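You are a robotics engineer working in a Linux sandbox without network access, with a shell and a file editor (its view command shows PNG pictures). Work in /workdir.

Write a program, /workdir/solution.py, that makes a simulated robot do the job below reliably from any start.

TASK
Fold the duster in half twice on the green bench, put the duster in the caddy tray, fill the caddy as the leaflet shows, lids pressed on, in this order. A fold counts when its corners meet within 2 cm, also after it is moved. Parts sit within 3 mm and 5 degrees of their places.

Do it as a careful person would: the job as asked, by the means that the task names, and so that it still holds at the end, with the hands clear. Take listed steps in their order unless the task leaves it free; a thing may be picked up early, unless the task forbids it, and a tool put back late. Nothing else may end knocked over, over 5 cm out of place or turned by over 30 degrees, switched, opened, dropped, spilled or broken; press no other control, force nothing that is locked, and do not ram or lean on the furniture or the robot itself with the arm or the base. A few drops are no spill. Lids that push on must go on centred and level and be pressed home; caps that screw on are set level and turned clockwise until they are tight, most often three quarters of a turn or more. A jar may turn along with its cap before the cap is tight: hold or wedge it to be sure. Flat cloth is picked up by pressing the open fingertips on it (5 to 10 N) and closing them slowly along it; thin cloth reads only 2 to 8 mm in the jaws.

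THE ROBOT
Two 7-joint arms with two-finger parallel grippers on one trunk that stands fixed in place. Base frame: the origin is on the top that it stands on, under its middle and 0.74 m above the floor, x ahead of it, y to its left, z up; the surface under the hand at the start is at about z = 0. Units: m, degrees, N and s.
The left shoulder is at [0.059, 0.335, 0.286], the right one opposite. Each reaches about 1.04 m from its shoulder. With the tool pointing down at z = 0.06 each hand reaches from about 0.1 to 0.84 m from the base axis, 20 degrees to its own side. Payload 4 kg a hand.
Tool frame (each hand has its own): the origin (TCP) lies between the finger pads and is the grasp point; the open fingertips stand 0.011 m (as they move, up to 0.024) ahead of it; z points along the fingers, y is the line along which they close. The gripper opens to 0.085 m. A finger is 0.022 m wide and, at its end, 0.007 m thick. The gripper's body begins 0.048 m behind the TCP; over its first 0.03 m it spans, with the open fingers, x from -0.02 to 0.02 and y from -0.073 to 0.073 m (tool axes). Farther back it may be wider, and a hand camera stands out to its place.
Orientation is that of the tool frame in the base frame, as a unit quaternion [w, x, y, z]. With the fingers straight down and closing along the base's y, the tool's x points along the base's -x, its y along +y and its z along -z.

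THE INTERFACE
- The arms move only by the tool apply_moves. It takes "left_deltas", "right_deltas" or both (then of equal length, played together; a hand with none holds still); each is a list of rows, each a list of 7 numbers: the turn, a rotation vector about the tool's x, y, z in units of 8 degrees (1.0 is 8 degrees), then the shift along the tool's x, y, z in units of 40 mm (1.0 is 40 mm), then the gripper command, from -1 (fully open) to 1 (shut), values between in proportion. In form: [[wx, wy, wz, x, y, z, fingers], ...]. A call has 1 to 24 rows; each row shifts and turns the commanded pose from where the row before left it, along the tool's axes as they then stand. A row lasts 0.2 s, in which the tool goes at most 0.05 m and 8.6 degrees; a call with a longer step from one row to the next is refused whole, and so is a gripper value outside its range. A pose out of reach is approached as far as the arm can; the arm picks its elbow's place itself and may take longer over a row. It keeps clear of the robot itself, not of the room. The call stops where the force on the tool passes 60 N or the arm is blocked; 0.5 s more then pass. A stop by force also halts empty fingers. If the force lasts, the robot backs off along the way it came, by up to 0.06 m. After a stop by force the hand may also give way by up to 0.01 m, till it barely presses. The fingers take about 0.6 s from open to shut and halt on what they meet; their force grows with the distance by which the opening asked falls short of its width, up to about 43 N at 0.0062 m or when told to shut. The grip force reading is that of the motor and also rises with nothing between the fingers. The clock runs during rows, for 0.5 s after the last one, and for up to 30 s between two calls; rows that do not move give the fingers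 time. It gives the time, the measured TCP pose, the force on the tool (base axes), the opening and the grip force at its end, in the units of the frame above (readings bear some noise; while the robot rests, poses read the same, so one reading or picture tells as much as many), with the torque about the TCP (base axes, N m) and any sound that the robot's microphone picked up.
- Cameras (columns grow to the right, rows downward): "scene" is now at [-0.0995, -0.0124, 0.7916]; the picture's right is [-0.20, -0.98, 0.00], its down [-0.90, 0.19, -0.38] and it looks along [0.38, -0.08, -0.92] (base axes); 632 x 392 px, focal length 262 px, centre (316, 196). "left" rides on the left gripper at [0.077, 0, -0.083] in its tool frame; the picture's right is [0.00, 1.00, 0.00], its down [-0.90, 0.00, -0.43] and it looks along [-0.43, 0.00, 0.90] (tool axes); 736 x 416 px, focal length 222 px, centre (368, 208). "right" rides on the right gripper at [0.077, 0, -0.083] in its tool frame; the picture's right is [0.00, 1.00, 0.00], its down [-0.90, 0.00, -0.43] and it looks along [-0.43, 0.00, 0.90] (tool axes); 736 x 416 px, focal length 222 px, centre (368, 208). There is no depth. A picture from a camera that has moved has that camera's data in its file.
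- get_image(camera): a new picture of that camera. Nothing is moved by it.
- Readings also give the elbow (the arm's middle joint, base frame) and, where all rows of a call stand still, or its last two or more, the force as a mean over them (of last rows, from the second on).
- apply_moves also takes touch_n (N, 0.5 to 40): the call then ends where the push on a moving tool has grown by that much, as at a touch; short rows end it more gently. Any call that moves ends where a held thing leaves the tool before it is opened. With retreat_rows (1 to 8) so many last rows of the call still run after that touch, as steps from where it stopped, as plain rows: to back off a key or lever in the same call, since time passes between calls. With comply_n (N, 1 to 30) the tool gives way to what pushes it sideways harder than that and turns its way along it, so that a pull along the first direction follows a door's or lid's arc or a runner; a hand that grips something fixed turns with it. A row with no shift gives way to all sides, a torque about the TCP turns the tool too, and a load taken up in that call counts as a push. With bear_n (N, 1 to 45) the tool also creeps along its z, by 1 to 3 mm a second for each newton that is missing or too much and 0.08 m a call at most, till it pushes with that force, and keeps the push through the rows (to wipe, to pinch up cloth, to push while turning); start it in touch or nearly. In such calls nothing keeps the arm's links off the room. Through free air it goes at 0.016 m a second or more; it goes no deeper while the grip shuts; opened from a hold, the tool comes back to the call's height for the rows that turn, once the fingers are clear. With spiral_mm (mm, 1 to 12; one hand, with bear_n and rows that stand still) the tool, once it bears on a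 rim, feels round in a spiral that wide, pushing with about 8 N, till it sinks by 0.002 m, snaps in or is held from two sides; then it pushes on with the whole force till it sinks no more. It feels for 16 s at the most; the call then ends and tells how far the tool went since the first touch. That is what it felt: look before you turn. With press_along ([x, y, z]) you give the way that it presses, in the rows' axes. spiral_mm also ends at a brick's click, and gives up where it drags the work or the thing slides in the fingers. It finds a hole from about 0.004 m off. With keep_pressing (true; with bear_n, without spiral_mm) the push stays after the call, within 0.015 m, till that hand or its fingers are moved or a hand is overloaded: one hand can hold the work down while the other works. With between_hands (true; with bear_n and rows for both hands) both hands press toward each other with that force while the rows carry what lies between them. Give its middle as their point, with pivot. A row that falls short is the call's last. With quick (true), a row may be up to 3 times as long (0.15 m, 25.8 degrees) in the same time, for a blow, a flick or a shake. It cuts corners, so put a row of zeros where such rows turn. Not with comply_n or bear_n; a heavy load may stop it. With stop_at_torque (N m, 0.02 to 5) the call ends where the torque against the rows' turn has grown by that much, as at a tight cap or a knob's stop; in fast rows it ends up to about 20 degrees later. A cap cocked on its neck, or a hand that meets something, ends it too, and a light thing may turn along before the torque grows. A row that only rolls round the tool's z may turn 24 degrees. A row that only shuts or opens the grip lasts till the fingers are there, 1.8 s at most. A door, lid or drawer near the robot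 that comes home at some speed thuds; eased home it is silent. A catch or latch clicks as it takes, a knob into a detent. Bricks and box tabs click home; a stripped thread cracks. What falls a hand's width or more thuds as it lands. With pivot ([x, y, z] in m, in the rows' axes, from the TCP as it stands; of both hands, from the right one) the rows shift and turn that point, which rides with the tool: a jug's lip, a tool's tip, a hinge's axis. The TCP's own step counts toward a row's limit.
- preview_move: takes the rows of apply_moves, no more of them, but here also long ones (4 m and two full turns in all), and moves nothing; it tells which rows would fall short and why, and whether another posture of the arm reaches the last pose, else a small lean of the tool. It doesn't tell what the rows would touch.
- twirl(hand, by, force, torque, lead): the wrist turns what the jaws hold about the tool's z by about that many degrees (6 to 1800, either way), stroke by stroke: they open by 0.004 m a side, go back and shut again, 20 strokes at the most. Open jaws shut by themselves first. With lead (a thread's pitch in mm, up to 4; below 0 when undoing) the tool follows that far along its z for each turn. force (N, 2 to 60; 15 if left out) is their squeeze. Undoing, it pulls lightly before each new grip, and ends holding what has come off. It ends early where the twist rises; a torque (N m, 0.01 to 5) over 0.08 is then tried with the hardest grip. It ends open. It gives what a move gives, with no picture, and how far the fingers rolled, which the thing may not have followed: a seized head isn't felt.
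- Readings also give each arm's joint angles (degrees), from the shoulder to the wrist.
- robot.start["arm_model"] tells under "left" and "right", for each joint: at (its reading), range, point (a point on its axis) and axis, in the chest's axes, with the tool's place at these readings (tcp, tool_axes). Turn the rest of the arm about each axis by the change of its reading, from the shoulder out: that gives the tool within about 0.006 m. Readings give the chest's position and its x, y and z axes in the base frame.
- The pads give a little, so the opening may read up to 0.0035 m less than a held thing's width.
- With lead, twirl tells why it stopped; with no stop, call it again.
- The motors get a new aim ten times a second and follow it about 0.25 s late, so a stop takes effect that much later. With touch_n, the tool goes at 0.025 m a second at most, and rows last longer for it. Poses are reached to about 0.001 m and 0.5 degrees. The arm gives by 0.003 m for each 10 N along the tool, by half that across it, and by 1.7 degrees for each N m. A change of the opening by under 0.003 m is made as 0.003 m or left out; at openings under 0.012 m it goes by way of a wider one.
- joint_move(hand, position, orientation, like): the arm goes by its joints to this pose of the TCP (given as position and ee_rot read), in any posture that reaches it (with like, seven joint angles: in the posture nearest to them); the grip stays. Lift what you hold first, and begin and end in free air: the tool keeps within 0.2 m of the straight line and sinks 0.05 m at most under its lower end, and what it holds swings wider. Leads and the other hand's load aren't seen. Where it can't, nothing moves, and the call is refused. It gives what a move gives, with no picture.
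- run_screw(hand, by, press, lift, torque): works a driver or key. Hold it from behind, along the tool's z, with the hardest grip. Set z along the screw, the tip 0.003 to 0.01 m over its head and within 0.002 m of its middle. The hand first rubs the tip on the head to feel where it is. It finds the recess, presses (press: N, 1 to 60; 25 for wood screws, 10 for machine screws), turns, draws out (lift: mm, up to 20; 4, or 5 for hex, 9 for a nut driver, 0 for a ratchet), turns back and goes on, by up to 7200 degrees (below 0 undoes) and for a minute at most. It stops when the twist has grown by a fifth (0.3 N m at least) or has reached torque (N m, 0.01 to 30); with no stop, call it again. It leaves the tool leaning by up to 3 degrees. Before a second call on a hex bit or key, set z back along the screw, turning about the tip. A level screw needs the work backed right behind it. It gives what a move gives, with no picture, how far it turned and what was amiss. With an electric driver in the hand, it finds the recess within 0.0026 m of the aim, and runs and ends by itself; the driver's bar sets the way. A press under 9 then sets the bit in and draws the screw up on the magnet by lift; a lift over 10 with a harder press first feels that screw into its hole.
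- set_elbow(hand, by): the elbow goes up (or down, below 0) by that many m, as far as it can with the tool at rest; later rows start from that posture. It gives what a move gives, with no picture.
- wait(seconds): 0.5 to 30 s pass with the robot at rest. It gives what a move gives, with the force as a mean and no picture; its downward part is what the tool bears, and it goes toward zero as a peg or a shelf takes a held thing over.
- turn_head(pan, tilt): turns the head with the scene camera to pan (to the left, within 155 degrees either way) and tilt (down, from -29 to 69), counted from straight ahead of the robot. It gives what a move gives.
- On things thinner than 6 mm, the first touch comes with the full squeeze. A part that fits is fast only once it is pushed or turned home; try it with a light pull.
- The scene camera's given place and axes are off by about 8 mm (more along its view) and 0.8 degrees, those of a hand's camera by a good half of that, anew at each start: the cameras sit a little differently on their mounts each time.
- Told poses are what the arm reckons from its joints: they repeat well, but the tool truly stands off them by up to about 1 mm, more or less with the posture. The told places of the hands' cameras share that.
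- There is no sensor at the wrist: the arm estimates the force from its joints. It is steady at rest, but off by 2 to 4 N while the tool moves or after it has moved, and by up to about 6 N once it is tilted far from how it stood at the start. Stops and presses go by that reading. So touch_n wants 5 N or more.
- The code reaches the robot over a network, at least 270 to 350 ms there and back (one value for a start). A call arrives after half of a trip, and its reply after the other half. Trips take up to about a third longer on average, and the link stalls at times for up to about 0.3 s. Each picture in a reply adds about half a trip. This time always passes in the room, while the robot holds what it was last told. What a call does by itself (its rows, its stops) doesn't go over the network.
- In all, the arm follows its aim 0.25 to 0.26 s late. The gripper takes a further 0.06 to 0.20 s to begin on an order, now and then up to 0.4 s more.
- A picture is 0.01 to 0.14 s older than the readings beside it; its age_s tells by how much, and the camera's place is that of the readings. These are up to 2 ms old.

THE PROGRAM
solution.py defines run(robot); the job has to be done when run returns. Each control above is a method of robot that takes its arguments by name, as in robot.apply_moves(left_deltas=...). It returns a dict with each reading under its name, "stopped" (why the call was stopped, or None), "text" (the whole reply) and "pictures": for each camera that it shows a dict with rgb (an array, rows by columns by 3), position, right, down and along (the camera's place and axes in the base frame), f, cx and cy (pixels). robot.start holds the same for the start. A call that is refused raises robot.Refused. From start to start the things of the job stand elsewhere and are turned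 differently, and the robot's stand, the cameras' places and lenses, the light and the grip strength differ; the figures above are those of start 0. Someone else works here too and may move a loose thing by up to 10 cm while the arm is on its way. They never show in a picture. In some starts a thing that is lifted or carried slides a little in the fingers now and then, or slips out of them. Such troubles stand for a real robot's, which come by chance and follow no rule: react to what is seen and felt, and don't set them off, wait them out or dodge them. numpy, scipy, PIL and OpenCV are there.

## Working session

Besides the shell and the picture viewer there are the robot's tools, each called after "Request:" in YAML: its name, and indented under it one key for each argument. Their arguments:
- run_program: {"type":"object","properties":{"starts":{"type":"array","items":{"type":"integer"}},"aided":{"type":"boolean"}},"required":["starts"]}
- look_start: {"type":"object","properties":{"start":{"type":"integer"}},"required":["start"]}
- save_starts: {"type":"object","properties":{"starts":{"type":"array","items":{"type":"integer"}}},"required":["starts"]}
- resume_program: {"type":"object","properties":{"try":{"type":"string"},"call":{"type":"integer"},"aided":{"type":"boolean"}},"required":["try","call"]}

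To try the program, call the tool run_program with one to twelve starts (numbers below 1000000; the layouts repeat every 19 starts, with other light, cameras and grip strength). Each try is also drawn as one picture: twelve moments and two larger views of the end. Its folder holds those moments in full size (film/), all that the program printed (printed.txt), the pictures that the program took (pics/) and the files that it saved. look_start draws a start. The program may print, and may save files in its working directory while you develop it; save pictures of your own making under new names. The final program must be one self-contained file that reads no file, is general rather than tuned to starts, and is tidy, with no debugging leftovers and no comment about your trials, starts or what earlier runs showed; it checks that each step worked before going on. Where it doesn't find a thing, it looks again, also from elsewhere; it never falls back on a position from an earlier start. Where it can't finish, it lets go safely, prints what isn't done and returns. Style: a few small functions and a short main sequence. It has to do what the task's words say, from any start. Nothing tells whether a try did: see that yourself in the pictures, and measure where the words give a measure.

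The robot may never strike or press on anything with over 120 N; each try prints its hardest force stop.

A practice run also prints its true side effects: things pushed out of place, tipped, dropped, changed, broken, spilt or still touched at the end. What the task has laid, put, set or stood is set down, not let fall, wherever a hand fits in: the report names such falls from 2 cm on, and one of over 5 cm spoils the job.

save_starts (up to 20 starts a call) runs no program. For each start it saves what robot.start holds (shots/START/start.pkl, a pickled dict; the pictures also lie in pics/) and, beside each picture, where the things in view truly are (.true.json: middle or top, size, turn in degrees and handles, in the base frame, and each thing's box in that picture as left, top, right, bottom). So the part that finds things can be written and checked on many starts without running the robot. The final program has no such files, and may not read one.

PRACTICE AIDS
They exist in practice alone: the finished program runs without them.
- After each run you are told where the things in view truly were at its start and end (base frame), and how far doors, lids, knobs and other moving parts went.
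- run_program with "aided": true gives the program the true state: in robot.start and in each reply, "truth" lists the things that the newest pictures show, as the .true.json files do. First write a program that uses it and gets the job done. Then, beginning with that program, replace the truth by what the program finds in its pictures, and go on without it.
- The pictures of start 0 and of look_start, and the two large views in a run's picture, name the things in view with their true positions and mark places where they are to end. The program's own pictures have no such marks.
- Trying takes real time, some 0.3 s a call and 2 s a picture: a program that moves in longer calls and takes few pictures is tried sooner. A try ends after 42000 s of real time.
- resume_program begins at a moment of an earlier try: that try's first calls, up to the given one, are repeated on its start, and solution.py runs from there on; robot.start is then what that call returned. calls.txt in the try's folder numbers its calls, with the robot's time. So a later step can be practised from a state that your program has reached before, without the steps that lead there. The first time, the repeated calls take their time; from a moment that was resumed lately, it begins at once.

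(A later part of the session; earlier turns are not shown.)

```bash
cd /workdir; cat > src/40_see.py <<'E'
# ---------------------------------------------------------------- pictures

# Shades as seen against the grey board: log brightness, log red/green, log green/blue, then the spread of each.
SHADES = [("green", (-0.65, -0.16, 0.14), (0.35, 0.05, 0.05)),
          ("grey", (-0.10, 0.00, 0.00), (0.30, 0.02, 0.025)),
          ("wood", (-0.20, 0.22, 0.42), (0.30, 0.05, 0.10)),
          ("amber", (-0.30, 0.30, 1.00), (0.30, 0.07, 0.25)),
          ("yellow", (0.05, 0.20, 1.00), (0.30, 0.05, 0.25)),
          ("blue", (-0.50, -0.55, -0.30), (0.35, 0.20, 0.12)),
          ("cream", (0.00, 0.03, 0.10), (0.30, 0.025, 0.04)),
          ("red", (-0.70, 0.85, 0.10), (0.30, 0.22, 0.12)),
          ("brown", (-0.80, 0.32, 0.18), (0.35, 0.12, 0.10)),
          ("black", (-1.20, 0.00, 0.00), (0.40, 0.05, 0.05))]
COLOURS = list(dict.fromkeys(name for name, _, _ in SHADES))


@dataclass
class Picture:
    """One camera picture, white-balanced, with the camera's place."""
    rgb: np.ndarray
    camera: np.ndarray
    focal: float
    centre: np.ndarray
    free: np.ndarray    # pixels that the robot's own hand does not cover

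    def project(self, points):
        local = (np.asarray(points) - self.camera[:3, 3]) @ self.camera[:3, :3]
        return local[..., :2] / np.maximum(local[..., 2:], 1e-3) * self.focal + self.centre

    def rays(self, pixels):
        flat = (np.asarray(pixels) - self.centre) / self.focal
        return unit(np.concatenate([flat, np.ones_like(flat[..., :1])], axis=-1) @ self.camera[:3, :3].T)

    def on_level(self, pixels, height):
        rays = self.rays(pixels)
        return self.camera[:3, 3] + rays * (height - self.camera[2, 3]) / np.minimum(rays[..., 2:], -1e-3)

    def cells(self, pixels):
        """Row and column indices; what falls outside lands on the border, which is never free."""
        return tuple((pixels[..., 1 - k] + 0.5).clip(0, self.free.shape[k] - 1).astype(int) for k in (0, 1))

    @cached_property
    def tones(self):
        logs = np.log(cv2.GaussianBlur(self.rgb, (0, 0), 0.7) + 0.04)
        return logs @ np.float32([[1 / 3, 1, 0], [1 / 3, -1, 1], [1 / 3, 0, -1]])

    @cached_property
    def chances(self):
        """How likely each pixel is to have each of the colours."""
        likely = np.zeros((len(COLOURS), *self.free.shape), np.float32)
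        for name, mean, spread in SHADES:
            off = np.square((self.tones - np.float32(mean)) / np.float32(spread)) @ np.ones(3, np.float32)
            likely[COLOURS.index(name)] += (1 + off / 8) ** -6
        return likely / (likely.sum(axis=0) + 1e-4)

    def chance(self, *colours):
        return sum(self.chances[COLOURS.index(colour)] for colour in colours)


def sample(image, pixels):
    """Image values at pixel places of any shape; 0 outside the image."""
    pixels = np.asarray(pixels, np.float32)
    flat = pixels.reshape(-1, 2)
    padded = np.r_[flat, np.zeros((512 - len(flat) % 512, 2), np.float32)].reshape(-1, 512, 2)
    values = cv2.remap(image.astype(np.float32, copy=False), padded, None, cv2.INTER_LINEAR)
    return values.reshape(-1, *image.shape[2:])[:len(flat)].reshape(*pixels.shape[:-1], *image.shape[2:])


def blobs(mask, smallest=1):
    """Connected parts of a mask, largest first."""
    count, labels, stats, _ = cv2.connectedComponentsWithStats(mask.astype(np.uint8))
    areas = stats[:, cv2.CC_STAT_AREA]
    return [labels == i for i in sorted(range(1, count), key=lambda i: -areas[i]) if areas[i] >= smallest]


def grown(mask, by):
    disc = cv2.getStructuringElement(cv2.MORPH_ELLIPSE, (2 * abs(by) + 1,) * 2)
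    return (cv2.dilate if by > 0 else cv2.erode)(mask.astype(np.uint8), disc) > 0


def white_of(rgb):
    """What the grey board would look like, judged by the green bench."""
    smooth = cv2.blur(rgb, (5, 5)).reshape(-1, 3) + 1
    green = smooth[(smooth[:, 1] / np.sqrt(smooth[:, 0] * smooth[:, 2]) > 1.12) & (smooth[:, 1] > 0.97 * smooth[:, 0])]
    if len(green) < 3000:
        raise Trouble("the green bench is not in view")
    return np.float32(np.median(green / green[:, 1:2], axis=0) * np.percentile(green[:, 1], 65) / (0.53, 0.63, 0.545))


def hand_hulls(opening):
    """Corner points of the convex pieces of a gripper, in its tool frame."""
    half, tip = opening / 2, fingertip(opening)
    pad = [(x, y, z) for x in (-0.012, 0.012) for y, z in
           ((half - 0.001, tip + 0.001), (half + 0.009, tip + 0.001), (half - 0.001, tip - 0.04), (half + 0.016, tip - 0.04))]
    link = [(x, y, z) for x in (-0.02, 0.02) for y, z in
            ((half + 0.001, tip - 0.04), (half + 0.03, tip - 0.044), (half / 2 + 0.052, -0.07), (0.005, -0.07))]
    palm = list(itertools.product((-0.02, 0.038), (-0.036, 0.036), (-0.085, -0.058)))
    return [np.array(piece) * [1, side, 1] for piece in (pad, link, palm) for side in (1, -1)]


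def picture_of(rig, camera, shot):
    rgb = shot["rgb"].astype(np.float32)
    if camera not in rig.white:
        rig.white[camera] = white_of(rgb)
    axes = Rotation.from_matrix(np.transpose([shot["right"], shot["down"], shot["along"]])).as_matrix()
    picture = Picture(rgb / rig.white[camera], pose(shot["position"], axes) @ rig.mount.get(camera, np.eye(4)), shot["f"],
                      np.array([shot["cx"], shot["cy"]]) - 0.5, np.pad(np.ones(np.subtract(rgb.shape[:2], 4), np.uint8), 2))
    for hand in HANDS:
        for piece in hand_hulls(rig.width(hand)):
            corners = apply(rig.tool(hand), piece)
            if hand == camera or ((corners - picture.camera[:3, 3]) @ axes[:, 2]).min() > 0.01:
                cv2.fillConvexPoly(picture.free, cv2.convexHull(picture.project(corners).clip(-9000, 9000).astype(np.int32)), 0)
    return picture


def look(rig, camera):
    return picture_of(rig, camera, rig.robot.get_image(camera=camera)["pictures"][camera])


E
cat > src/45_shape.py <<'E'
# ---------------------------------------------------------------- shapes, and fitting them to pictures

class Solid:
    """A profile (radius, height in mm, colour up to the next ring) swept round a rectangular core."""

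    def __init__(self, profile, core=(0, 0), at=(0, 0, 0)):
        self.radii, self.heights = np.array([ring[:2] for ring in profile]).T / 1000
        self.colours = np.array([COLOURS.index(ring[2]) for ring in profile[:-1]])
        self.core, self.at = np.array(core) / 1000, np.array(at) / 1000
        base, outward = [], []
        for quarter, signs in enumerate(((1, 1), (-1, 1), (-1, -1), (1, -1))):
            corner, arc = np.r_[self.core * signs, 0], np.arange(5, 90, 10) if self.radii.max() > 0.002 else []
            side = np.r_[self.core * (-signs[1], signs[0]), 0] - corner
            shares = np.linspace(0.03, 0.97, int(np.ceil(np.sqrt(norm(side)) * 45)))
            base += [corner] * len(arc) + [corner + share * side for share in shares]
            outward += [heading(90 * quarter + a) for a in [*arc, *[90] * len(shares)]]
        self.outward, self.round = np.array(outward), np.cross(Z, outward)
        self.rings = (self.at + np.array(base) * (self.radii > 0)[:, None, None]
                      + self.radii[:, None, None] * self.outward + self.heights[:, None, None] * Z)
        self.slopes = np.diff(self.rings, axis=0)
        self.normals = unit(np.cross(self.round, self.slopes))

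    def holds(self, points, margin=0.0004):
        p = points - self.at
        q = np.abs(p[..., :2]) - self.core
        side = norm(np.maximum(q, 0)) + np.minimum(q.max(axis=-1), 0) - np.interp(p[..., 2], self.heights, self.radii)
        return (side < -margin) & (p[..., 2] > self.heights[0] + margin) & (p[..., 2] < self.heights[-1] - margin)

    def edges(self, eye):
        """Outline and colour borders seen from the eye: points, directions, the way inward and the colour there."""
        facing = ((eye - self.rings[:-1]) * self.normals).sum(axis=-1)
        below, above = facing[:-1] > 0, facing[1:] > 0
        ring, k = np.nonzero((below != above) | below & above & (np.diff(self.colours) != 0)[:, None])
        band = ring + above[ring, k]
        found = [(self.rings[ring + 1, k], self.round[k],
                  unit(self.slopes[band, k]) * np.where(above[ring, k], 1, -1)[:, None], self.colours[band])]
        after = np.roll(facing, -1, axis=1)
        for band, k in zip(*np.nonzero((facing * after < 0) & (self.radii.max() > 0.002))):
            slope, share = self.slopes[band, k], facing[band, k] / (facing[band, k] - after[band, k])
            count = int(norm(slope) / 0.0025)
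            start = self.rings[band, k] * (1 - share) + self.rings[band, (k + 1) % facing.shape[1]] * share
            found.append((start + ((np.arange(count) + 0.5) / max(count, 1))[:, None] * slope, np.tile(unit(slope), (count, 1)),
                          np.tile(-self.normals[band, k], (count, 1)), np.full(count, self.colours[band])))
        return [np.concatenate(column) for column in zip(*found)]

    def skin(self, count, rng):
        """Points spread evenly over the surface, with their normals and colours."""
        band, k = np.indices(self.slopes.shape[:2]).reshape(2, -1).repeat(16, axis=1)
        share = rng.random((len(band), 1))
        points = self.rings[band, k] + share * self.slopes[band, k]
        after = np.roll(self.rings, -1, axis=1)[band, k] + share * np.roll(self.slopes, -1, axis=1)[band, k]
        area = np.cumsum(norm(np.cross(after - points, self.slopes[band, k])))
        chosen = np.searchsorted(area, (np.arange(count) + 0.5) / count * area[-1])
        return points[chosen], self.normals[band, k][chosen], self.colours[band[chosen]]


class Shape:
    """One or several solids that move as one."""

    def __init__(self, *solids, count=160):
        self.solids, rng = solids, np.random.default_rng(0)
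        points, normals, colours = (np.concatenate(c) for c in zip(*(solid.skin(count, rng) for solid in solids)))
        bare = ~self.holds(points + 0.002 * normals)
        self.points, self.normals, self.colours = points[bare], normals[bare], colours[bare]
        self.hull = np.concatenate([solid.rings[:, ::2].reshape(-1, 3) for solid in solids])

    def holds(self, points):
        return np.any([solid.holds(points) for solid in self.solids], axis=0)

    def edges(self, eye):
        points, *rest = (np.concatenate(column) for column in zip(*(solid.edges(eye) for solid in self.solids)))
        hidden = self.holds(points + np.geomspace(0.0015, 0.06, 12)[:, None, None] * unit(eye - points)).any(axis=0)
        return [column[~hidden] for column in (points, *rest)]


def likeness(shape, frames, pictures):
    """From -1 to 1 for each pose: how well the colours of the shape agree with the pictures."""
    points, agreed, seen = apply(frames, shape.points), 0, 0
    for picture in pictures:
        cells = picture.cells(picture.project(points))
        eyes = np.einsum("nji,nj->ni", frames[:, :3, :3], picture.camera[:3, 3] - frames[:, :3, 3])
        weights = np.maximum(unit(eyes) @ shape.normals.T, 0) * picture.free[cells]
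        agreed += (weights * (2 * picture.chances[(shape.colours, *cells)] - 1)).sum(axis=1)
        seen += weights.sum(axis=1)
    return agreed / (seen + 0.05 * len(shape.points))


def edge_matches(shape, frame, picture, reach):
    """Search across each edge of the shape: its points, the normals and pixels found, and how clear each is."""
    points, along, inward, colours = shape.edges(apply(np.linalg.inv(frame), picture.camera[:3, 3]))
    pixels, ahead, inside = (picture.project(apply(frame, points + 0.001 * v)) for v in (0, along, inward))
    tangents = unit(ahead - pixels)
    normals = tangents[:, ::-1] * [1, -1]
    normals *= np.where(((inside - pixels) * normals).sum(axis=1) > 0, -1, 1)[:, None]
    offsets = np.arange(-reach - 1.5, reach + 1.6, 0.5)
    spots = pixels[:, None] + offsets[:, None] * normals[:, None]
    shades = np.mean([sample(picture.rgb, spots + side * tangents[:, None]) for side in (-1, 0, 1)], axis=0)
    steps = norm(shades[:, 3:] - shades[:, :-3])
    own = picture.chances[(colours[:, None], *picture.cells(spots))]
    clear = steps[:, 1:-1] / (norm(shades[:, 4:-1] + shades[:, 1:-4]) / 2 + 0.3)
    peaks = (steps[:, 1:-1] >= steps[:, :-2]) & (steps[:, 1:-1] > steps[:, 2:])
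    middle = offsets[2:-3] + 0.25
    merit = peaks * np.sqrt(clear) * (0.6 + 0.5 * (own[:, :-5] - own[:, 5:])) * np.exp(-0.5 * (middle / reach) ** 2)
    rows, best = np.arange(len(points)), merit.argmax(axis=1)
    before, top, after = (steps[rows, best + k] for k in range(3))
    found = middle[best] + 0.25 * ((after - before) / np.maximum(2 * top - before - after, 1e-6)).clip(-1, 1)
    weights = (clear[rows, best] / 0.12).clip(0, 1) ** 2 * (merit[rows, best] > 0)
    usable = picture.free[picture.cells(spots[:, [0, len(offsets) // 2, -1]])].all(axis=1)
    return [column[usable] for column in (points, normals, pixels + found[:, None] * normals, weights)]


def nudge(values):
    return pose(values[:3], Rotation.from_rotvec(values[3:6]).as_matrix())


def fit_edges(shape, pictures, arrange, spreads, reaches):
    """Least squares over values with these spreads; arrange(values) gives the shape's pose and the cameras' correction.

    Gives the values and the share of the shape's edges that are borne out."""
    values, count = np.zeros(len(spreads)), len(spreads)

    def misses(trial, matches):
        frame, mount = arrange(trial)
        return np.concatenate([((replace(p, camera=p.camera @ mount).project(apply(frame, points)) - found) * normals).sum(axis=1)
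                               for p, (points, normals, found, _) in zip(pictures, matches)])

    for reach in reaches:
        frame, mount = arrange(values)
        matches = [edge_matches(shape, frame @ np.eye(4), p.moved(mount), reach) for p in pictures]
        clarity, miss = np.concatenate([m[3] for m in matches]), misses(values, matches)
        effect = np.transpose([misses(values + 1e-3 * step, matches) - miss for step in np.diag(spreads)]) / 1e-3
        step = np.zeros(count)
        for _ in range(4):
            weights = clarity / (1 + ((miss + effect @ step) / (0.25 * reach)) ** 2) / (0.5 * reach) ** 2
            step = -np.linalg.solve(effect.T * weights @ effect + np.eye(count), effect.T * weights @ miss + values / spreads)
        values = values + step * spreads
    return values, (clarity * np.exp(-0.5 * ((miss + effect @ step) / 0.6) ** 2)).sum() / (len(miss) + 10)


E
python3 - <<'E'
s=open('src/40_see.py').read()
s=s.replace('''    def cells(self''','''    def moved(self, correction):
        """The same picture with the camera's place corrected."""
        twin = copy.copy(self)
        twin.camera, twin.chances = self.camera @ correction, self.chances
        return twin

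    def cells(self''')
open('src/40_see.py','w').write(s)
s=open('src/45_shape.py').read()
s=s.replace("replace(p, camera=p.camera @ mount)","p.moved(mount)").replace("frame @ np.eye(4)","frame")
open('src/45_shape.py','w').write(s)
s=open('src/10_geom.py').read()
s=s.replace("import itertools\nfrom dataclasses import dataclass, field, replace","import copy\nimport itertools\nfrom dataclasses import dataclass, field, replace\nfrom functools import cached_property")
open('src/10_geom.py','w').write(s)
s=open('src/30_rig.py').read()
s=s.replace("        self.caddy = np.eye(4)\n","        self.white = {}                                     # each camera's white balance\n        self.caddy = np.eye(4)\n")
open('src/30_rig.py','w').write(s)
E
cat > dev/rec.py <<'E'
# recorded pictures of a run, as Picture objects
import sys,glob,json,pickle,cv2,numpy as np; sys.path.insert(0,'/workdir/dev')
from off import load_src
from mont import mont
def calls(run):
    f=open(run+'/calls.pkl','rb'); out=[]
    try:
        while True: out.append(pickle.load(f))
    except (EOFError,pickle.UnpicklingError): return out
class Stub:
    def __init__(s,start): s.start=start
class Rec:
    def __init__(s,ns,run):
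        s.ns=ns; s.run=run; s.calls=calls(run); st=s.calls[0][2]; s.rig=ns['Rig'](Stub(st)); s.shots=[]; files=sorted(f for f in glob.glob(run+'/pics/*.png') if '/000_' not in f); k=0; state=st; s.truth={}
        for i,(n,kw,d) in enumerate(s.calls):
            if 'left_position' in d: state=d
            t=d.get('truth') or []; t=t['things'] if isinstance(t,dict) else t
            for x in t:
                if 'centre' in x: s.truth.setdefault((x['name'],tuple(x['centre'])),x)
            if n=='get_image': s.shots.append(dict(cam=kw['camera'],file=files[k],state=state,meta=d['cams'][kw['camera']],truth=t,call=i)); k+=1
    def pic(s,i):
        x=s.shots[i]; s.rig.state=x['state']; return s.ns['picture_of'](s.rig,x['cam'],dict(x['meta'],rgb=cv2.imread(x['file'])[:,:,::-1]))
    def pics(s,cam): return [s.pic(i) for i,x in enumerate(s.shots) if x['cam']==cam]
    def true(s,name): return [t for t in s.truth.values() if t['name']==name]
def bgr(p,scale=1):
    im=np.clip(p.rgb[:,:,::-1]*170,0,255).astype(np.uint8)
    return cv2.resize(im,None,fx=scale,fy=scale,interpolation=cv2.INTER_CUBIC) if scale!=1 else im.copy()
def dots(im,px,col,scale=1,r=1):
    for u,v in (np.asarray(px).reshape(-1,2)+.5)*scale-.5:
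        if -50<u<9000 and -50<v<9000: cv2.circle(im,(int(round(u*4)),int(round(v*4))),r*4,col,-1,cv2.LINE_AA if r>1 else 8,2)
def draw(ns,im,p,shape,frame,col=(255,0,255),scale=1,r=1):
    e=shape.edges(ns['apply'](np.linalg.inv(frame),p.camera[:3,3]))[0]; dots(im,p.project(ns['apply'](frame,e)),col,scale,r)
PAL={'green':(60,120,60),'grey':(170,170,170),'wood':(70,130,190),'amber':(0,140,255),'yellow':(0,255,255),'blue':(255,80,0),'cream':(230,255,255),'red':(0,0,255),'brown':(30,50,110),'black':(0,0,0),'metal':(255,200,200),'gold':(0,200,200)}
def classes(ns,p): 
    im=(np.einsum('chw,ck->hwk',p.chances,np.array([PAL[c] for c in ns['COLOURS']],np.float32))+(1-p.chances.sum(0))[...,None]*[255,0,255]).clip(0,255).astype(np.uint8); return im
E
cat > /tmp/t.py <<'E'
import sys; sys.path.insert(0,'/workdir/dev')
from rec import *
ns=load_src(); globals().update({k:v for k,v in ns.items() if k[:2]!='__'})
r=Rec(ns,'runs/013_start5'); P=r.pics('right'); ims=[]
for p in (P[0],P[3],r.pics('left')[1]):
    im=bgr(p); cs,_=cv2.findContours(p.free,cv2.RETR_LIST,cv2.CHAIN_APPROX_NONE); cv2.drawContours(im,cs,-1,(255,0,255)); ims+=[im,classes(ns,p)]
mont(ims,'v/a.png',2)
E
python3 /tmp/t.py
```

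```text
(no output)
```

View /workdir/v/a.png

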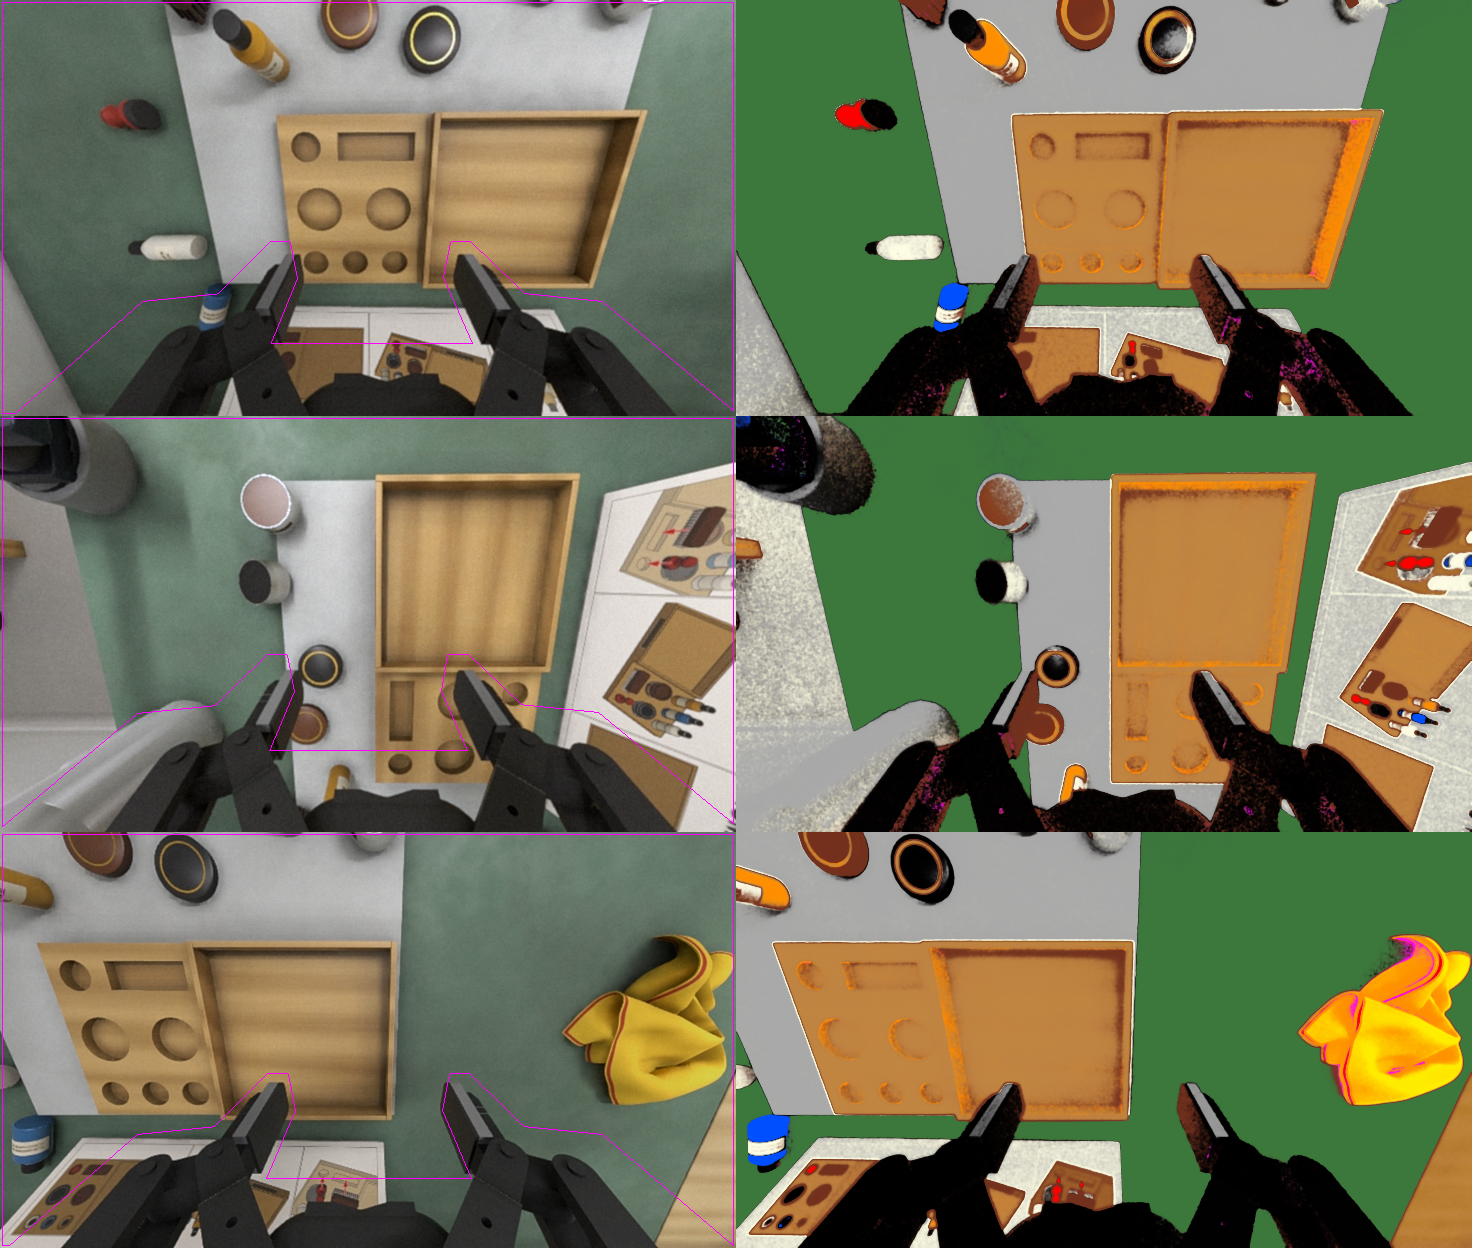

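```bash
cd /workdir; cat > /tmp/t.py <<'E'
import sys,time; sys.path.insert(0,'/workdir/dev')
from rec import *
ns=load_src(); globals().update({k:v for k,v in ns.items() if k[:2]!='__'})
def block(x,y,z,colour): return Solid([(0,z[0],colour),(.01,z[0],colour),(.01,z[1],colour),(0,z[1])],((x[1]-x[0])/2,(y[1]-y[0])/2),((x[1]+x[0])/2,(y[1]+y[0])/2,0))
def model(d): return Shape(block((-98,98),(-22,180),(12,40),'wood'),block((-98,98),(-180,-22),(12,d),'wood'),block((-210,110),(-283,187),(0,12),'grey'))
tops=[]
for s in (0,3,5,6,8,15,16):
    r=Rec(ns,f'runs/013_start{s}'); P=r.pics('right'); P=[P[0]]+P[2:]; c=np.array(r.true('care caddy')[0]['centre'])*[1,1,0]
    for d in ((26,28,30,32) if s==0 else (28,)):
        t=time.time(); M=model(d)
        v,q=fit_edges(M,P,lambda v:(pose(c)@nudge(np.r_[v[:2],0,0,0,v[2]]),nudge(v[3:])),np.array([.02,.02,.05]+[.005]*3+[.008]*3),(9,9,6,4,3,2,2))
        print(s,d,(v[:2]*1000).round(2),np.degrees(v[2]).round(2),(v[3:6]*1000).round(2),np.degrees(v[6:]).round(2),round(q,3),round(time.time()-t,1))
    F=pose(c)@nudge(np.r_[v[:2],0,0,0,v[2]]); P=[p.moved(nudge(v[3:])) for p in P]
    if s==0:
        ims=[]
        for p in P[:4]: im=bgr(p); draw(ns,im,p,model(28),F); ims.append(im)
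        mont(ims,'v/a.png',2)
    pickle.dump((F,nudge(v[3:])),open(f'/tmp/cal{s}.pkl','wb'))
E
python3 /tmp/t.py
```

```text
0 26 [-1.14  2.91] 0.27 [-3.65 -2.77  5.32] [-0.13  0.   -0.3 ] 0.677 0.4
0 28 [-1.06  2.77] 0.27 [-3.36 -2.86  5.36] [-0.17 -0.02 -0.3 ] 0.788 0.1
0 30 [-1.    2.92] 0.27 [-3.07 -2.97  5.1 ] [-0.2  -0.06 -0.3 ] 0.749 0.1
0 32 [-0.88  2.98] 0.29 [-3.05 -2.97  5.08] [-0.19 -0.07 -0.28] 0.683 0.1
3 28 [1.02 0.99] -0.34 [ 1.59 -0.76 15.66] [ 0.09  0.41 -0.24] 0.321 0.3
5 28 [-0.42 -0.95] -0.03 [-4.76 -3.58 -5.73] [ 0.01 -0.53  0.15] 0.726 0.3
6 28 [-0.51  1.33] -0.08 [-2.6   5.24 -7.47] [-0.06  0.23 -0.2 ] 0.697 0.3
8 28 [2.61 0.25] -0.03 [-0.58  1.02 -1.54] [-0.35  0.09 -0.03] 0.795 0.4
15 28 [-1.07  0.03] -0.03 [-0.55 -2.25  9.7 ] [ 0.31 -0.16  0.03] 0.764 0.5
16 28 [ 1.65 -3.31] -0.86 [-9.68 -2.86  4.2 ] [-0.49  0.79  0.85] 0.332 0.3
```

View /workdir/v/a.png

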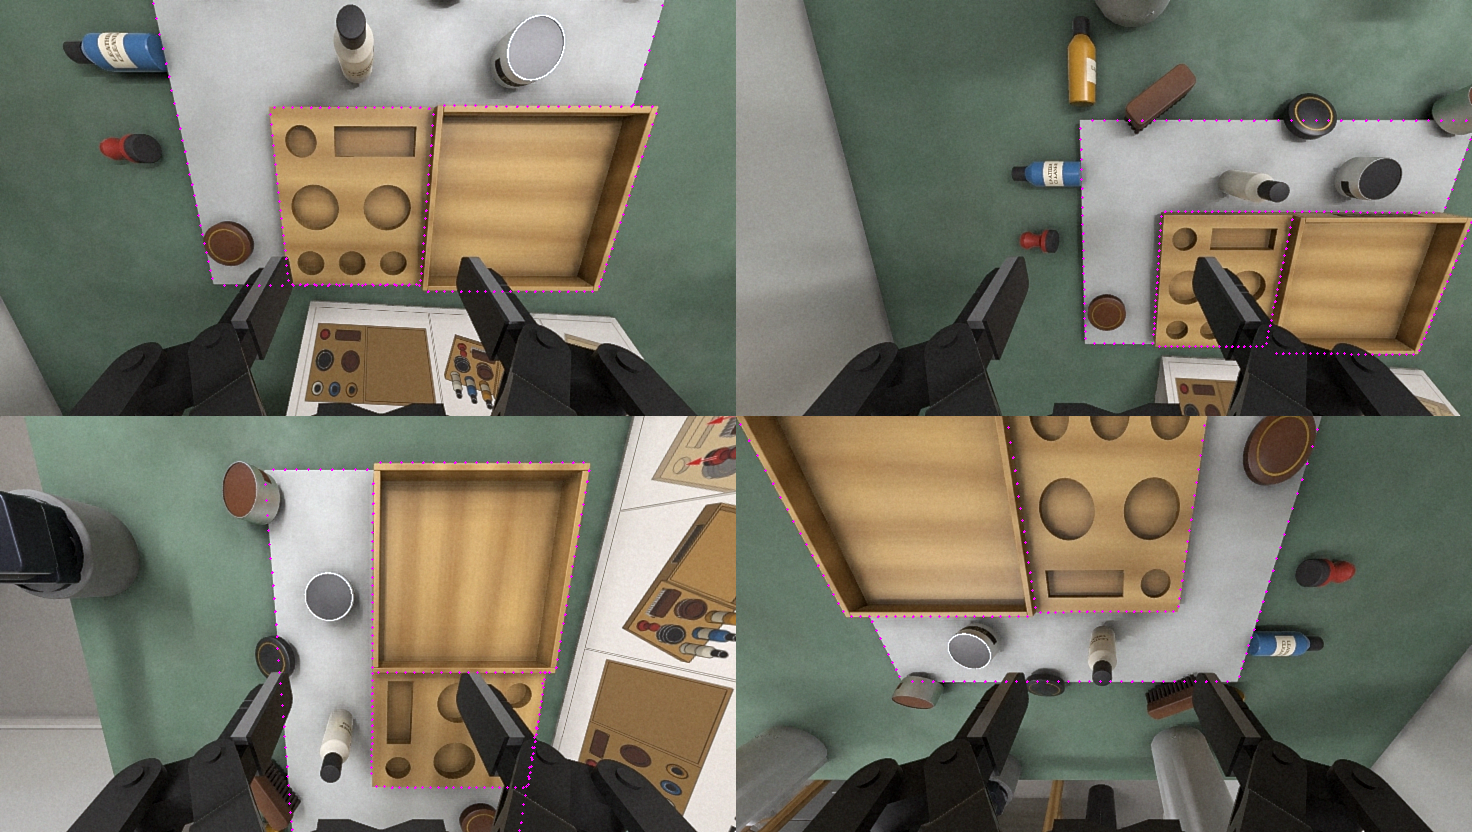

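```bash
cd /workdir; cat > /tmp/t.py <<'E'
import sys,time; sys.path.insert(0,'/workdir/dev')
from rec import *
ns=load_src(); globals().update({k:v for k,v in ns.items() if k[:2]!='__'})
def block(x,y,z,colour): return Solid([(0,z[0],colour),(.01,z[0],colour),(.01,z[1],colour),(0,z[1])],((x[1]-x[0])/2,(y[1]-y[0])/2),((x[1]+x[0])/2,(y[1]+y[0])/2,0))
def model(d): return Shape(block((-98,98),(-22,180),(12,40),'wood'),block((-98,98),(-180,-22),(12,d),'wood'),block((-210,110),(-283,187),(0,12),'grey'))
def project(self,points):
    local = (np.asarray(points) - self.camera[:3, 3]) @ self.camera[:3, :3]; f=local[..., :2] / np.maximum(local[..., 2:], 1e-3); L=getattr(self,'lens',np.zeros(4))
    return f*(1+L[0]+L[1]*np.minimum((f**2).sum(-1,keepdims=True),4))*self.focal+self.centre+L[2:]
def moved(self,v):
    t=copy.copy(self); t.chances=self.chances; t.camera=self.camera@nudge(v); t.lens=v[6:]; return t
Picture.project=project; Picture.moved=moved
M=model(28)
for s in (0,3,5,6,8,10,13,15,16):
    r=Rec(ns,f'runs/013_start{s}'); P=r.pics('right'); P=[P[0]]+P[2:]; c=np.array(r.true('care caddy')[0]['centre'])*[1,1,0]
    for sp in ([1e-9]*4,[.02,.01,3,3]):
        v,q=fit_edges(M,P,lambda v:(pose(c)@nudge(np.r_[v[:2],0,0,0,v[2]]),v[3:]),np.array([.02,.02,.05]+[.005]*3+[.008]*3+sp),(20,14,14,9,9,6,6,4,4,3,2,2,2))
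        print(s,(v[:2]*1000).round(1),np.degrees(v[2]).round(2),(v[3:6]*1000).round(1),np.degrees(v[6:9]).round(2),v[9:11].round(4),v[11:].round(1),round(q,3))
E
python3 /tmp/t.py
```

```text
0 [-1.1  2.8] 0.28 [-3.3 -2.9  5.4] [-0.17 -0.02 -0.3 ] [0. 0.] [-0.  0.] 0.789
0 [-1.   2.8] 0.27 [-4.1 -2.4  4.4] [-0.23 -0.01 -0.28] [0.0031 0.0005] [-0.6  0.7] 0.793
3 [-1.   1.6] 0.14 [ 3.8  0.6 17.8] [ 0.39 -0.18  0.02] [0. 0.] [-0. -0.] 0.762
3 [-1.1  1.7] 0.16 [ 2.9  0.3 15.8] [ 0.3  -0.15  0.02] [0.0084 0.0002] [-0.8  0.1] 0.767
5 [-0.4 -0.9] -0.03 [-4.8 -3.6 -5.7] [ 0.01 -0.53  0.15] [0. 0.] [ 0. -0.] 0.727
5 [-0.5 -1. ] -0.03 [-4.  -3.3 -7. ] [-0.05 -0.46  0.11] [0.0042 0.0009] [1.  0.3] 0.733
6 [-0.5  1.3] -0.08 [-2.6  5.2 -7.5] [-0.06  0.23 -0.2 ] [0. 0.] [ 0. -0.] 0.697
6 [-0.6  1.3] -0.06 [-1.7  5.  -8.6] [-0.11  0.27 -0.26] [0.0042 0.0004] [ 1.  -0.1] 0.703
8 [2.6 0.3] -0.03 [-0.6  1.  -1.5] [-0.35  0.09 -0.03] [ 0. -0.] [ 0. -0.] 0.795
8 [2.6 0.3] -0.03 [-0.   0.6 -1.8] [-0.37  0.07 -0.03] [ 0.0019 -0.0007] [ 0.4 -0.2] 0.794
10 [-1.   0.6] -0.01 [ 5.  -2.4  6.9] [ 0.15 -0.3  -0.2 ] [0. 0.] [0. 0.] 0.761
10 [-1.   0.6] -0.0 [ 4.8 -1.7  6. ] [ 0.08 -0.28 -0.2 ] [0.0027 0.0006] [0.  0.8] 0.765
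13 [ 1.8 -1.9] -0.07 [1.5 0.5 7.3] [-0.03  0.18 -0.03] [-0. -0.] [-0.  0.] 0.705
13 [ 1.8 -1.8] -0.09 [1.6 1.2 7.7] [-0.06  0.12  0.  ] [-0.0009 -0.001 ] [-0.3  0.8] 0.72
15 [-1.1  0. ] -0.03 [-0.6 -2.2  9.7] [ 0.31 -0.16  0.03] [0. 0.] [0. 0.] 0.764
15 [-1.1  0. ] -0.03 [ 0.2 -1.9  7.7] [ 0.17 -0.13  0.01] [0.008  0.0002] [0.8 0.8] 0.771
16 [-1.3 -0.7] -0.01 [-3.2  2.2 13. ] [ 0.3  -0.74  0.24] [ 0. -0.] [ 0. -0.] 0.761
16 [-1.3 -0.7] 0.02 [-2.3  1.8 10.9] [ 0.15 -0.74  0.2 ] [ 0.0092 -0.0003] [0.9 0.2] 0.766
```

```bash
cd /workdir; cat > /tmp/t.py <<'E'
import sys,time; sys.path.insert(0,'/workdir/dev')
from rec import *
ns=load_src(); globals().update({k:v for k,v in ns.items() if k[:2]!='__'})
def block(x,y,z,colour): return Solid([(0,z[0],colour),(.01,z[0],colour),(.01,z[1],colour),(0,z[1])],((x[1]-x[0])/2,(y[1]-y[0])/2),((x[1]+x[0])/2,(y[1]+y[0])/2,0))
def model(d): return Shape(block((-98,98),(-22,180),(12,40),'wood'),block((-98,98),(-180,-22),(12,d),'wood'),block((-210,110),(-283,187),(0,12),'grey'))
M=model(28); ims=[]; tops=[]
for s in (0,3,5,6,8,13,15,16):
    r=Rec(ns,f'runs/013_start{s}'); P=r.pics('right'); P=[P[0]]+P[2:]; c=np.array(r.true('care caddy')[0]['centre'])*[1,1,0]
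    v,q=fit_edges(M,P,lambda v:(pose(c)@nudge(np.r_[v[:2],0,0,0,v[2]]),nudge(v[3:])),np.array([.02,.02,.05]+[.005,.005,.01]+[.008]*3),(20,14,14,9,9,6,6,4,4,3,2,2,2))
    F=pose(c)@nudge(np.r_[v[:2],0,0,0,v[2]]); pickle.dump((F,nudge(v[3:])),open(f'/tmp/cal{s}.pkl','wb'))
    p=P[-1].moved(nudge(v[3:])); T=r.rig.tool('right'); print(s,r.rig.width('right'))
    row=[]
    for side in (1,-1):
        y,z=np.meshgrid(np.arange(.030,.060,.0002),np.arange(.018,-.035,-.0002)); pts=np.stack([y*0+.011,side*y,z],-1)
        im=(sample(p.rgb,p.project(apply(T,pts)))[:,:,::-1]*330).clip(0,255).astype(np.uint8)
        cv2.line(im,(62,0),(62,300),(255,0,255)); cv2.line(im,(0,35),(150,35),(255,0,255)); row.append(im)
    ims+=row
    x,y=np.meshgrid(np.arange(.105,-.105,-.00025),np.arange(.0,-.19,-.00025),indexing='ij'); pts=apply(F,np.stack([x,y,x*0+.028],-1))
    for k in (0,3): p=P[k].moved(nudge(v[3:])); tops.append(sample(p.rgb,p.project(pts)))
mont(ims,'v/a.png',8)
top=(np.mean(tops,0)[:,:,::-1]*200).clip(0,255).astype(np.uint8); cv2.imwrite('v/b.png',top); np.save('/tmp/top.npy',np.array(tops,np.float16))
E
python3 /tmp/t.py
```

```text
0 0.0851
3 0.0851
5 0.0853
6 0.0851
8 0.0852
13 0.0852
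15 0.0851
16 0.0851
```

View /workdir/v/a.png

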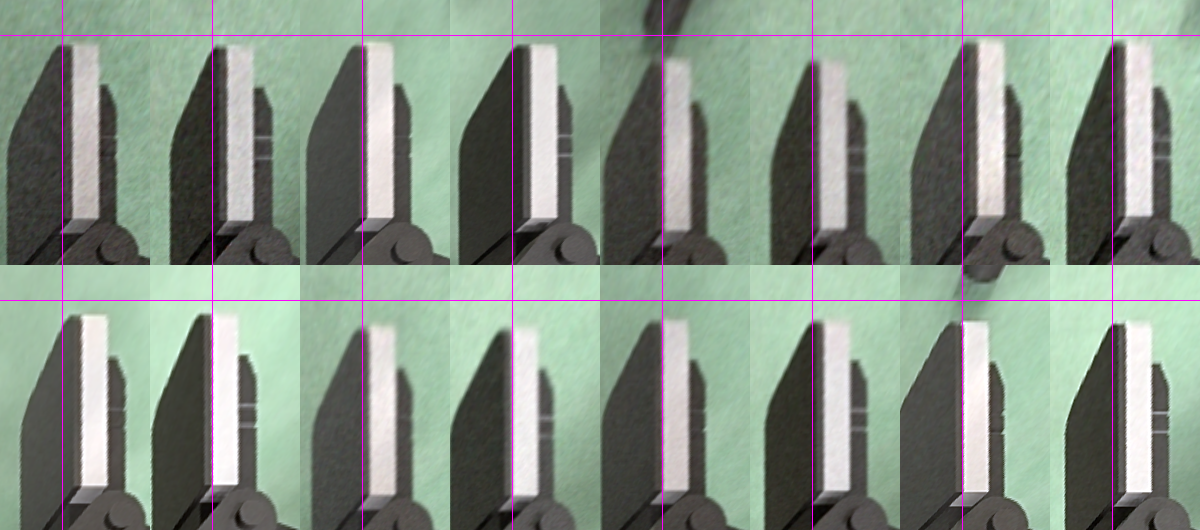

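View /workdir/v/b.png

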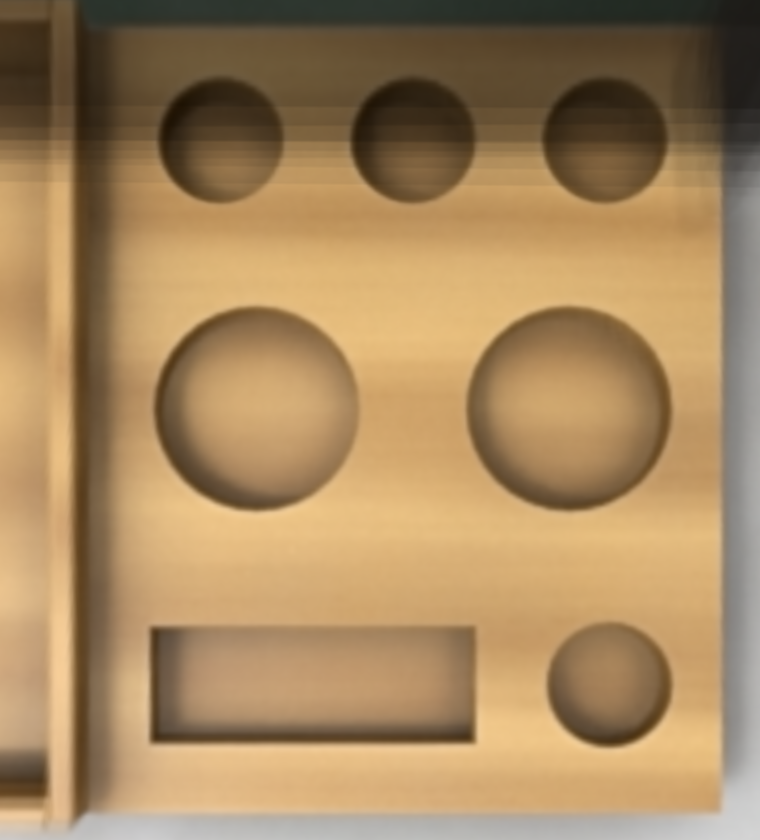

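```bash
cd /workdir; python3 - <<'E'
s=open('src/45_shape.py').read()
a=s.index('def fit_edges')
s=s[:a]+'''def fit_edges(sightings, arrange, spreads, reaches):
    """Least squares over values with these spreads, for pairs of shape and picture; arrange(values) gives the poses.

    Gives the values and, per pair, how many edge points are borne out and how many were looked for."""
    values, spreads = np.zeros(len(spreads)), np.array(spreads)

    def misses(trial, matches):
        return np.concatenate([((picture.project(apply(frame, points)) - found) * normals).sum(axis=1)
                               for (_, picture), frame, (points, normals, found, _) in zip(sightings, arrange(trial), matches)])

    for reach in reaches:
        matches = [edge_matches(shape, frame, picture, reach) for (shape, picture), frame in zip(sightings, arrange(values))]
        clarity, miss = np.concatenate([m[3] for m in matches]), misses(values, matches)
        effect = np.transpose([misses(values + 1e-3 * step, matches) - miss for step in np.diag(spreads)]) / 1e-3
        step = np.zeros(len(values))
        for _ in range(4):
            weights = clarity / (1 + ((miss + effect @ step) / (0.25 * reach)) ** 2) / (0.5 * reach) ** 2
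            step = -np.linalg.solve(effect.T * weights @ effect + np.eye(len(step)), effect.T * weights @ miss + values / spreads)
        values = values + step * spreads
    borne = np.split(clarity * np.exp(-0.5 * ((miss + effect @ step) / 0.6) ** 2), np.cumsum([len(m[0]) for m in matches])[:-1])
    return values, np.array([(b.sum(), len(b)) for b in borne])


'''
s=s.replace("np.arange(5, 90, 10) if self.radii.max() > 0.002 else []","np.arange(5, 90, 10) if self.radii.max() > 0.001 else (1, 89)")
s=s.replace("np.nonzero((facing * after < 0) & (self.radii.max() > 0.002))","np.nonzero(facing * after < 0)")
open('src/45_shape.py','w').write(s)
E
cat > /tmp/t.py <<'E'
import sys,time; sys.path.insert(0,'/workdir/dev')
from rec import *
ns=load_src(); globals().update({k:v for k,v in ns.items() if k[:2]!='__'})
def block(x,y,z,colour): return Solid([(0,z[0],colour),(.01,z[0],colour),(.01,z[1],colour),(0,z[1])],((x[1]-x[0])/2,(y[1]-y[0])/2),((x[1]+x[0])/2,(y[1]+y[0])/2,0))
M=Shape(block((-98,98),(-22,180),(12,40),'wood'),block((-98,98),(-180,-22),(12,28),'wood'),block((-210,110),(-283,187),(0,12),'grey'))
FING=Shape(*[Solid([(.01,-20,'black'),(.01,11,'black'),(0,11)],(11,3.5),(0,sd*46,0)) for sd in (1,-1)])
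inv=np.linalg.inv
for s in (0,3,5,6,8,10,13,15,16):
    r=Rec(ns,f'runs/013_start{s}'); I=[i for i,x in enumerate(r.shots) if x['cam']=='right']; I.pop(1); P=[];T=[];Q=[]
    for i in I: P.append(r.pic(i)); T.append(r.rig.tool('right')); Q.append(r.rig.joints('right'))
    c=np.array(r.true('care caddy')[0]['centre'])*[1,1,0]; arm=r.rig.arms['right']; Q=np.array(Q); F0=arm.forward(Q)[0]
    for name,sq,sc in (('none',1e-9,1),('joint',.003,1),('joint truecaddy',.003,.02)):
        def arr(v):
            F=pose(c)@nudge(np.r_[v[:2],0,0,0,v[2]]); D=arm.forward(Q+v[9:16])[0]@inv(F0)
            return [p.camera@inv(d@p.camera@nudge(v[3:9]))@F for p,d in zip(P,D)]
        v,q=fit_edges([(M,p) for p in P],arr,[.02*sc,.02*sc,.05*sc*sc]+[.005,.005,.01]+[.008]*3+[sq]*7,(20,14,14,9,9,6,6,4,4,3,2,2,2))
        p=P[-1].moved(nudge(v[3:9])); p.free=np.ones_like(p.free)
        w,qq=fit_edges([(FING,p)],lambda w:[T[-1]@pose(w)],[.003]*3,(9,6,4,3,2,2))
        print(s,name.ljust(16),(v[:2]*1000).round(1),np.degrees(v[2]).round(2),np.degrees(v[9:]).round(2),round(q[:,0].sum()/q[:,1].sum(),3),'finger',(w*1000).round(1),qq.round().astype(int).ravel())
E
python3 /tmp/t.py
```

```text
0 none             [-1.1  2.8] 0.28 [-0. -0. -0. -0.  0. -0.  0.] 0.79 finger [ 1.  -0.4 -3.2] [48 78]
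0 joint            [-0.8  2.2] 0.14 [-0.   -0.09 -0.06  0.01  0.09  0.04  0.  ] 0.824 finger [ 0.9 -0.8 -3. ] [51 78]
0 joint truecaddy  [-0.1  0.9] -0.0 [-0.15 -0.06 -0.03  0.    0.11  0.04  0.  ] 0.821 finger [ 0.8 -0.8 -3.2] [51 78]
3 none             [-1.1  1.6] 0.14 [-0. -0. -0. -0.  0. -0. -0.] 0.756 finger [ 0.6 -1.4 -3. ] [47 78]
3 joint            [-0.8  1.6] 0.1 [-0.   -0.04 -0.04 -0.04  0.02  0.04 -0.03] 0.772 finger [ 0.7 -1.4 -2.8] [47 78]
3 joint truecaddy  [-0.3  0.7] -0.0 [-0.1  -0.03  0.01 -0.03  0.04  0.01 -0.02] 0.767 finger [ 0.7 -1.5 -3. ] [47 78]
5 none             [-0.5 -0.9] -0.01 [ 0. -0. -0. -0.  0.  0. -0.] 0.71 finger [-1.2 -0.4 -1.6] [44 78]
5 joint            [ 0.2 -1.3] -0.06 [ 0.   -0.02 -0.   -0.05  0.04  0.02 -0.04] 0.731 finger [-1.3 -0.7 -2.9] [42 78]
5 joint truecaddy  [-0.  -0.4] 0.0 [ 0.09 -0.03 -0.02 -0.05  0.01  0.03 -0.04] 0.727 finger [-1.3 -0.7 -1.4] [44 78]
6 none             [-0.5  1.4] -0.07 [ 0. -0. -0. -0.  0. -0.  0.] 0.684 finger [ 1.4  0.1 -3.6] [48 78]
6 joint            [0.2 2. ] 0.22 [-0.   -0.1  -0.14 -0.08  0.08 -0.03  0.05] 0.779 finger [ 1.   0.  -2.7] [47 78]
6 joint truecaddy  [0.3 0.4] -0.0 [-0.2  -0.11 -0.14 -0.06  0.12 -0.01  0.05] 0.778 finger [ 1.  -0.1 -2.8] [47 78]
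8 none             [2.6 0.3] -0.01 [ 0.  0. -0. -0. -0. -0.  0.] 0.794 finger [ 0.1  2.  -3. ] [48 78]
8 joint            [2.6 0.7] 0.01 [ 0.   -0.01 -0.02 -0.02 -0.05  0.    0.02] 0.798 finger [ 0.1  2.  -2.8] [48 78]
8 joint truecaddy  [2.  0.4] 0.0 [-0.05  0.02 -0.01  0.05 -0.02 -0.03  0.03] 0.784 finger [ 0.1  2.  -3.1] [48 78]
10 none             [-1.   0.7] -0.0 [ 0. -0.  0.  0. -0.  0.  0.] 0.752 finger [ 0.5 -1.6 -3.4] [46 78]
10 joint            [-0.9  0.1] -0.09 [-0.   -0.1   0.05  0.01 -0.07  0.03  0.  ] 0.766 finger [ 0.4 -1.9 -3.1] [46 78]
10 joint truecaddy  [-0.9  0.4] -0.0 [ 0.02 -0.09  0.03 -0.01 -0.06  0.04  0.01] 0.759 finger [ 0.4 -1.8 -3.1] [46 78]
13 none             [ 1.8 -1.8] -0.05 [ 0. -0.  0.  0. -0.  0.  0.] 0.698 finger [-1.3  0.7 -1.1] [42 78]
13 joint            [ 0.8 -0.3] 0.15 [-0.   -0.03 -0.11  0.03 -0.11 -0.01  0.03] 0.74 finger [-1.4  1.  -2.4] [39 78]
13 joint truecaddy  [ 0.9 -0.7] 0.0 [-0.08 -0.03 -0.14  0.02 -0.11  0.03  0.02] 0.736 finger [-1.3  1.  -2.6] [40 78]
15 none             [-1.1  0.1] -0.02 [ 0. -0. -0. -0.  0. -0. -0.] 0.758 finger [-0.9 -1.1 -2.7] [40 78]
15 joint            [-0.6  0.2] -0.0 [-0.    0.01  0.   -0.05 -0.   -0.01 -0.01] 0.778 finger [-0.8 -1.1 -2.7] [42 78]
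15 joint truecaddy  [-0.4  0.1] -0.0 [ 0.    0.02  0.01 -0.06 -0.   -0.01 -0.01] 0.777 finger [-0.8 -1.1 -2.7] [42 78]
16 none             [-1.3 -0.6] 0.01 [-0. -0. -0. -0.  0. -0. -0.] 0.755 finger [-0.6 -1.2 -3.5] [48 78]
16 joint            [-0.9  0.1] 0.07 [-0.   -0.04 -0.06 -0.05 -0.01  0.   -0.06] 0.799 finger [-0.5 -1.2 -3.1] [46 78]
16 joint truecaddy  [-0.4 -0.3] 0.0 [-0.05 -0.05 -0.04 -0.06 -0.02 -0.   -0.06] 0.799 finger [-0.5 -1.1 -3.1] [47 78]
```

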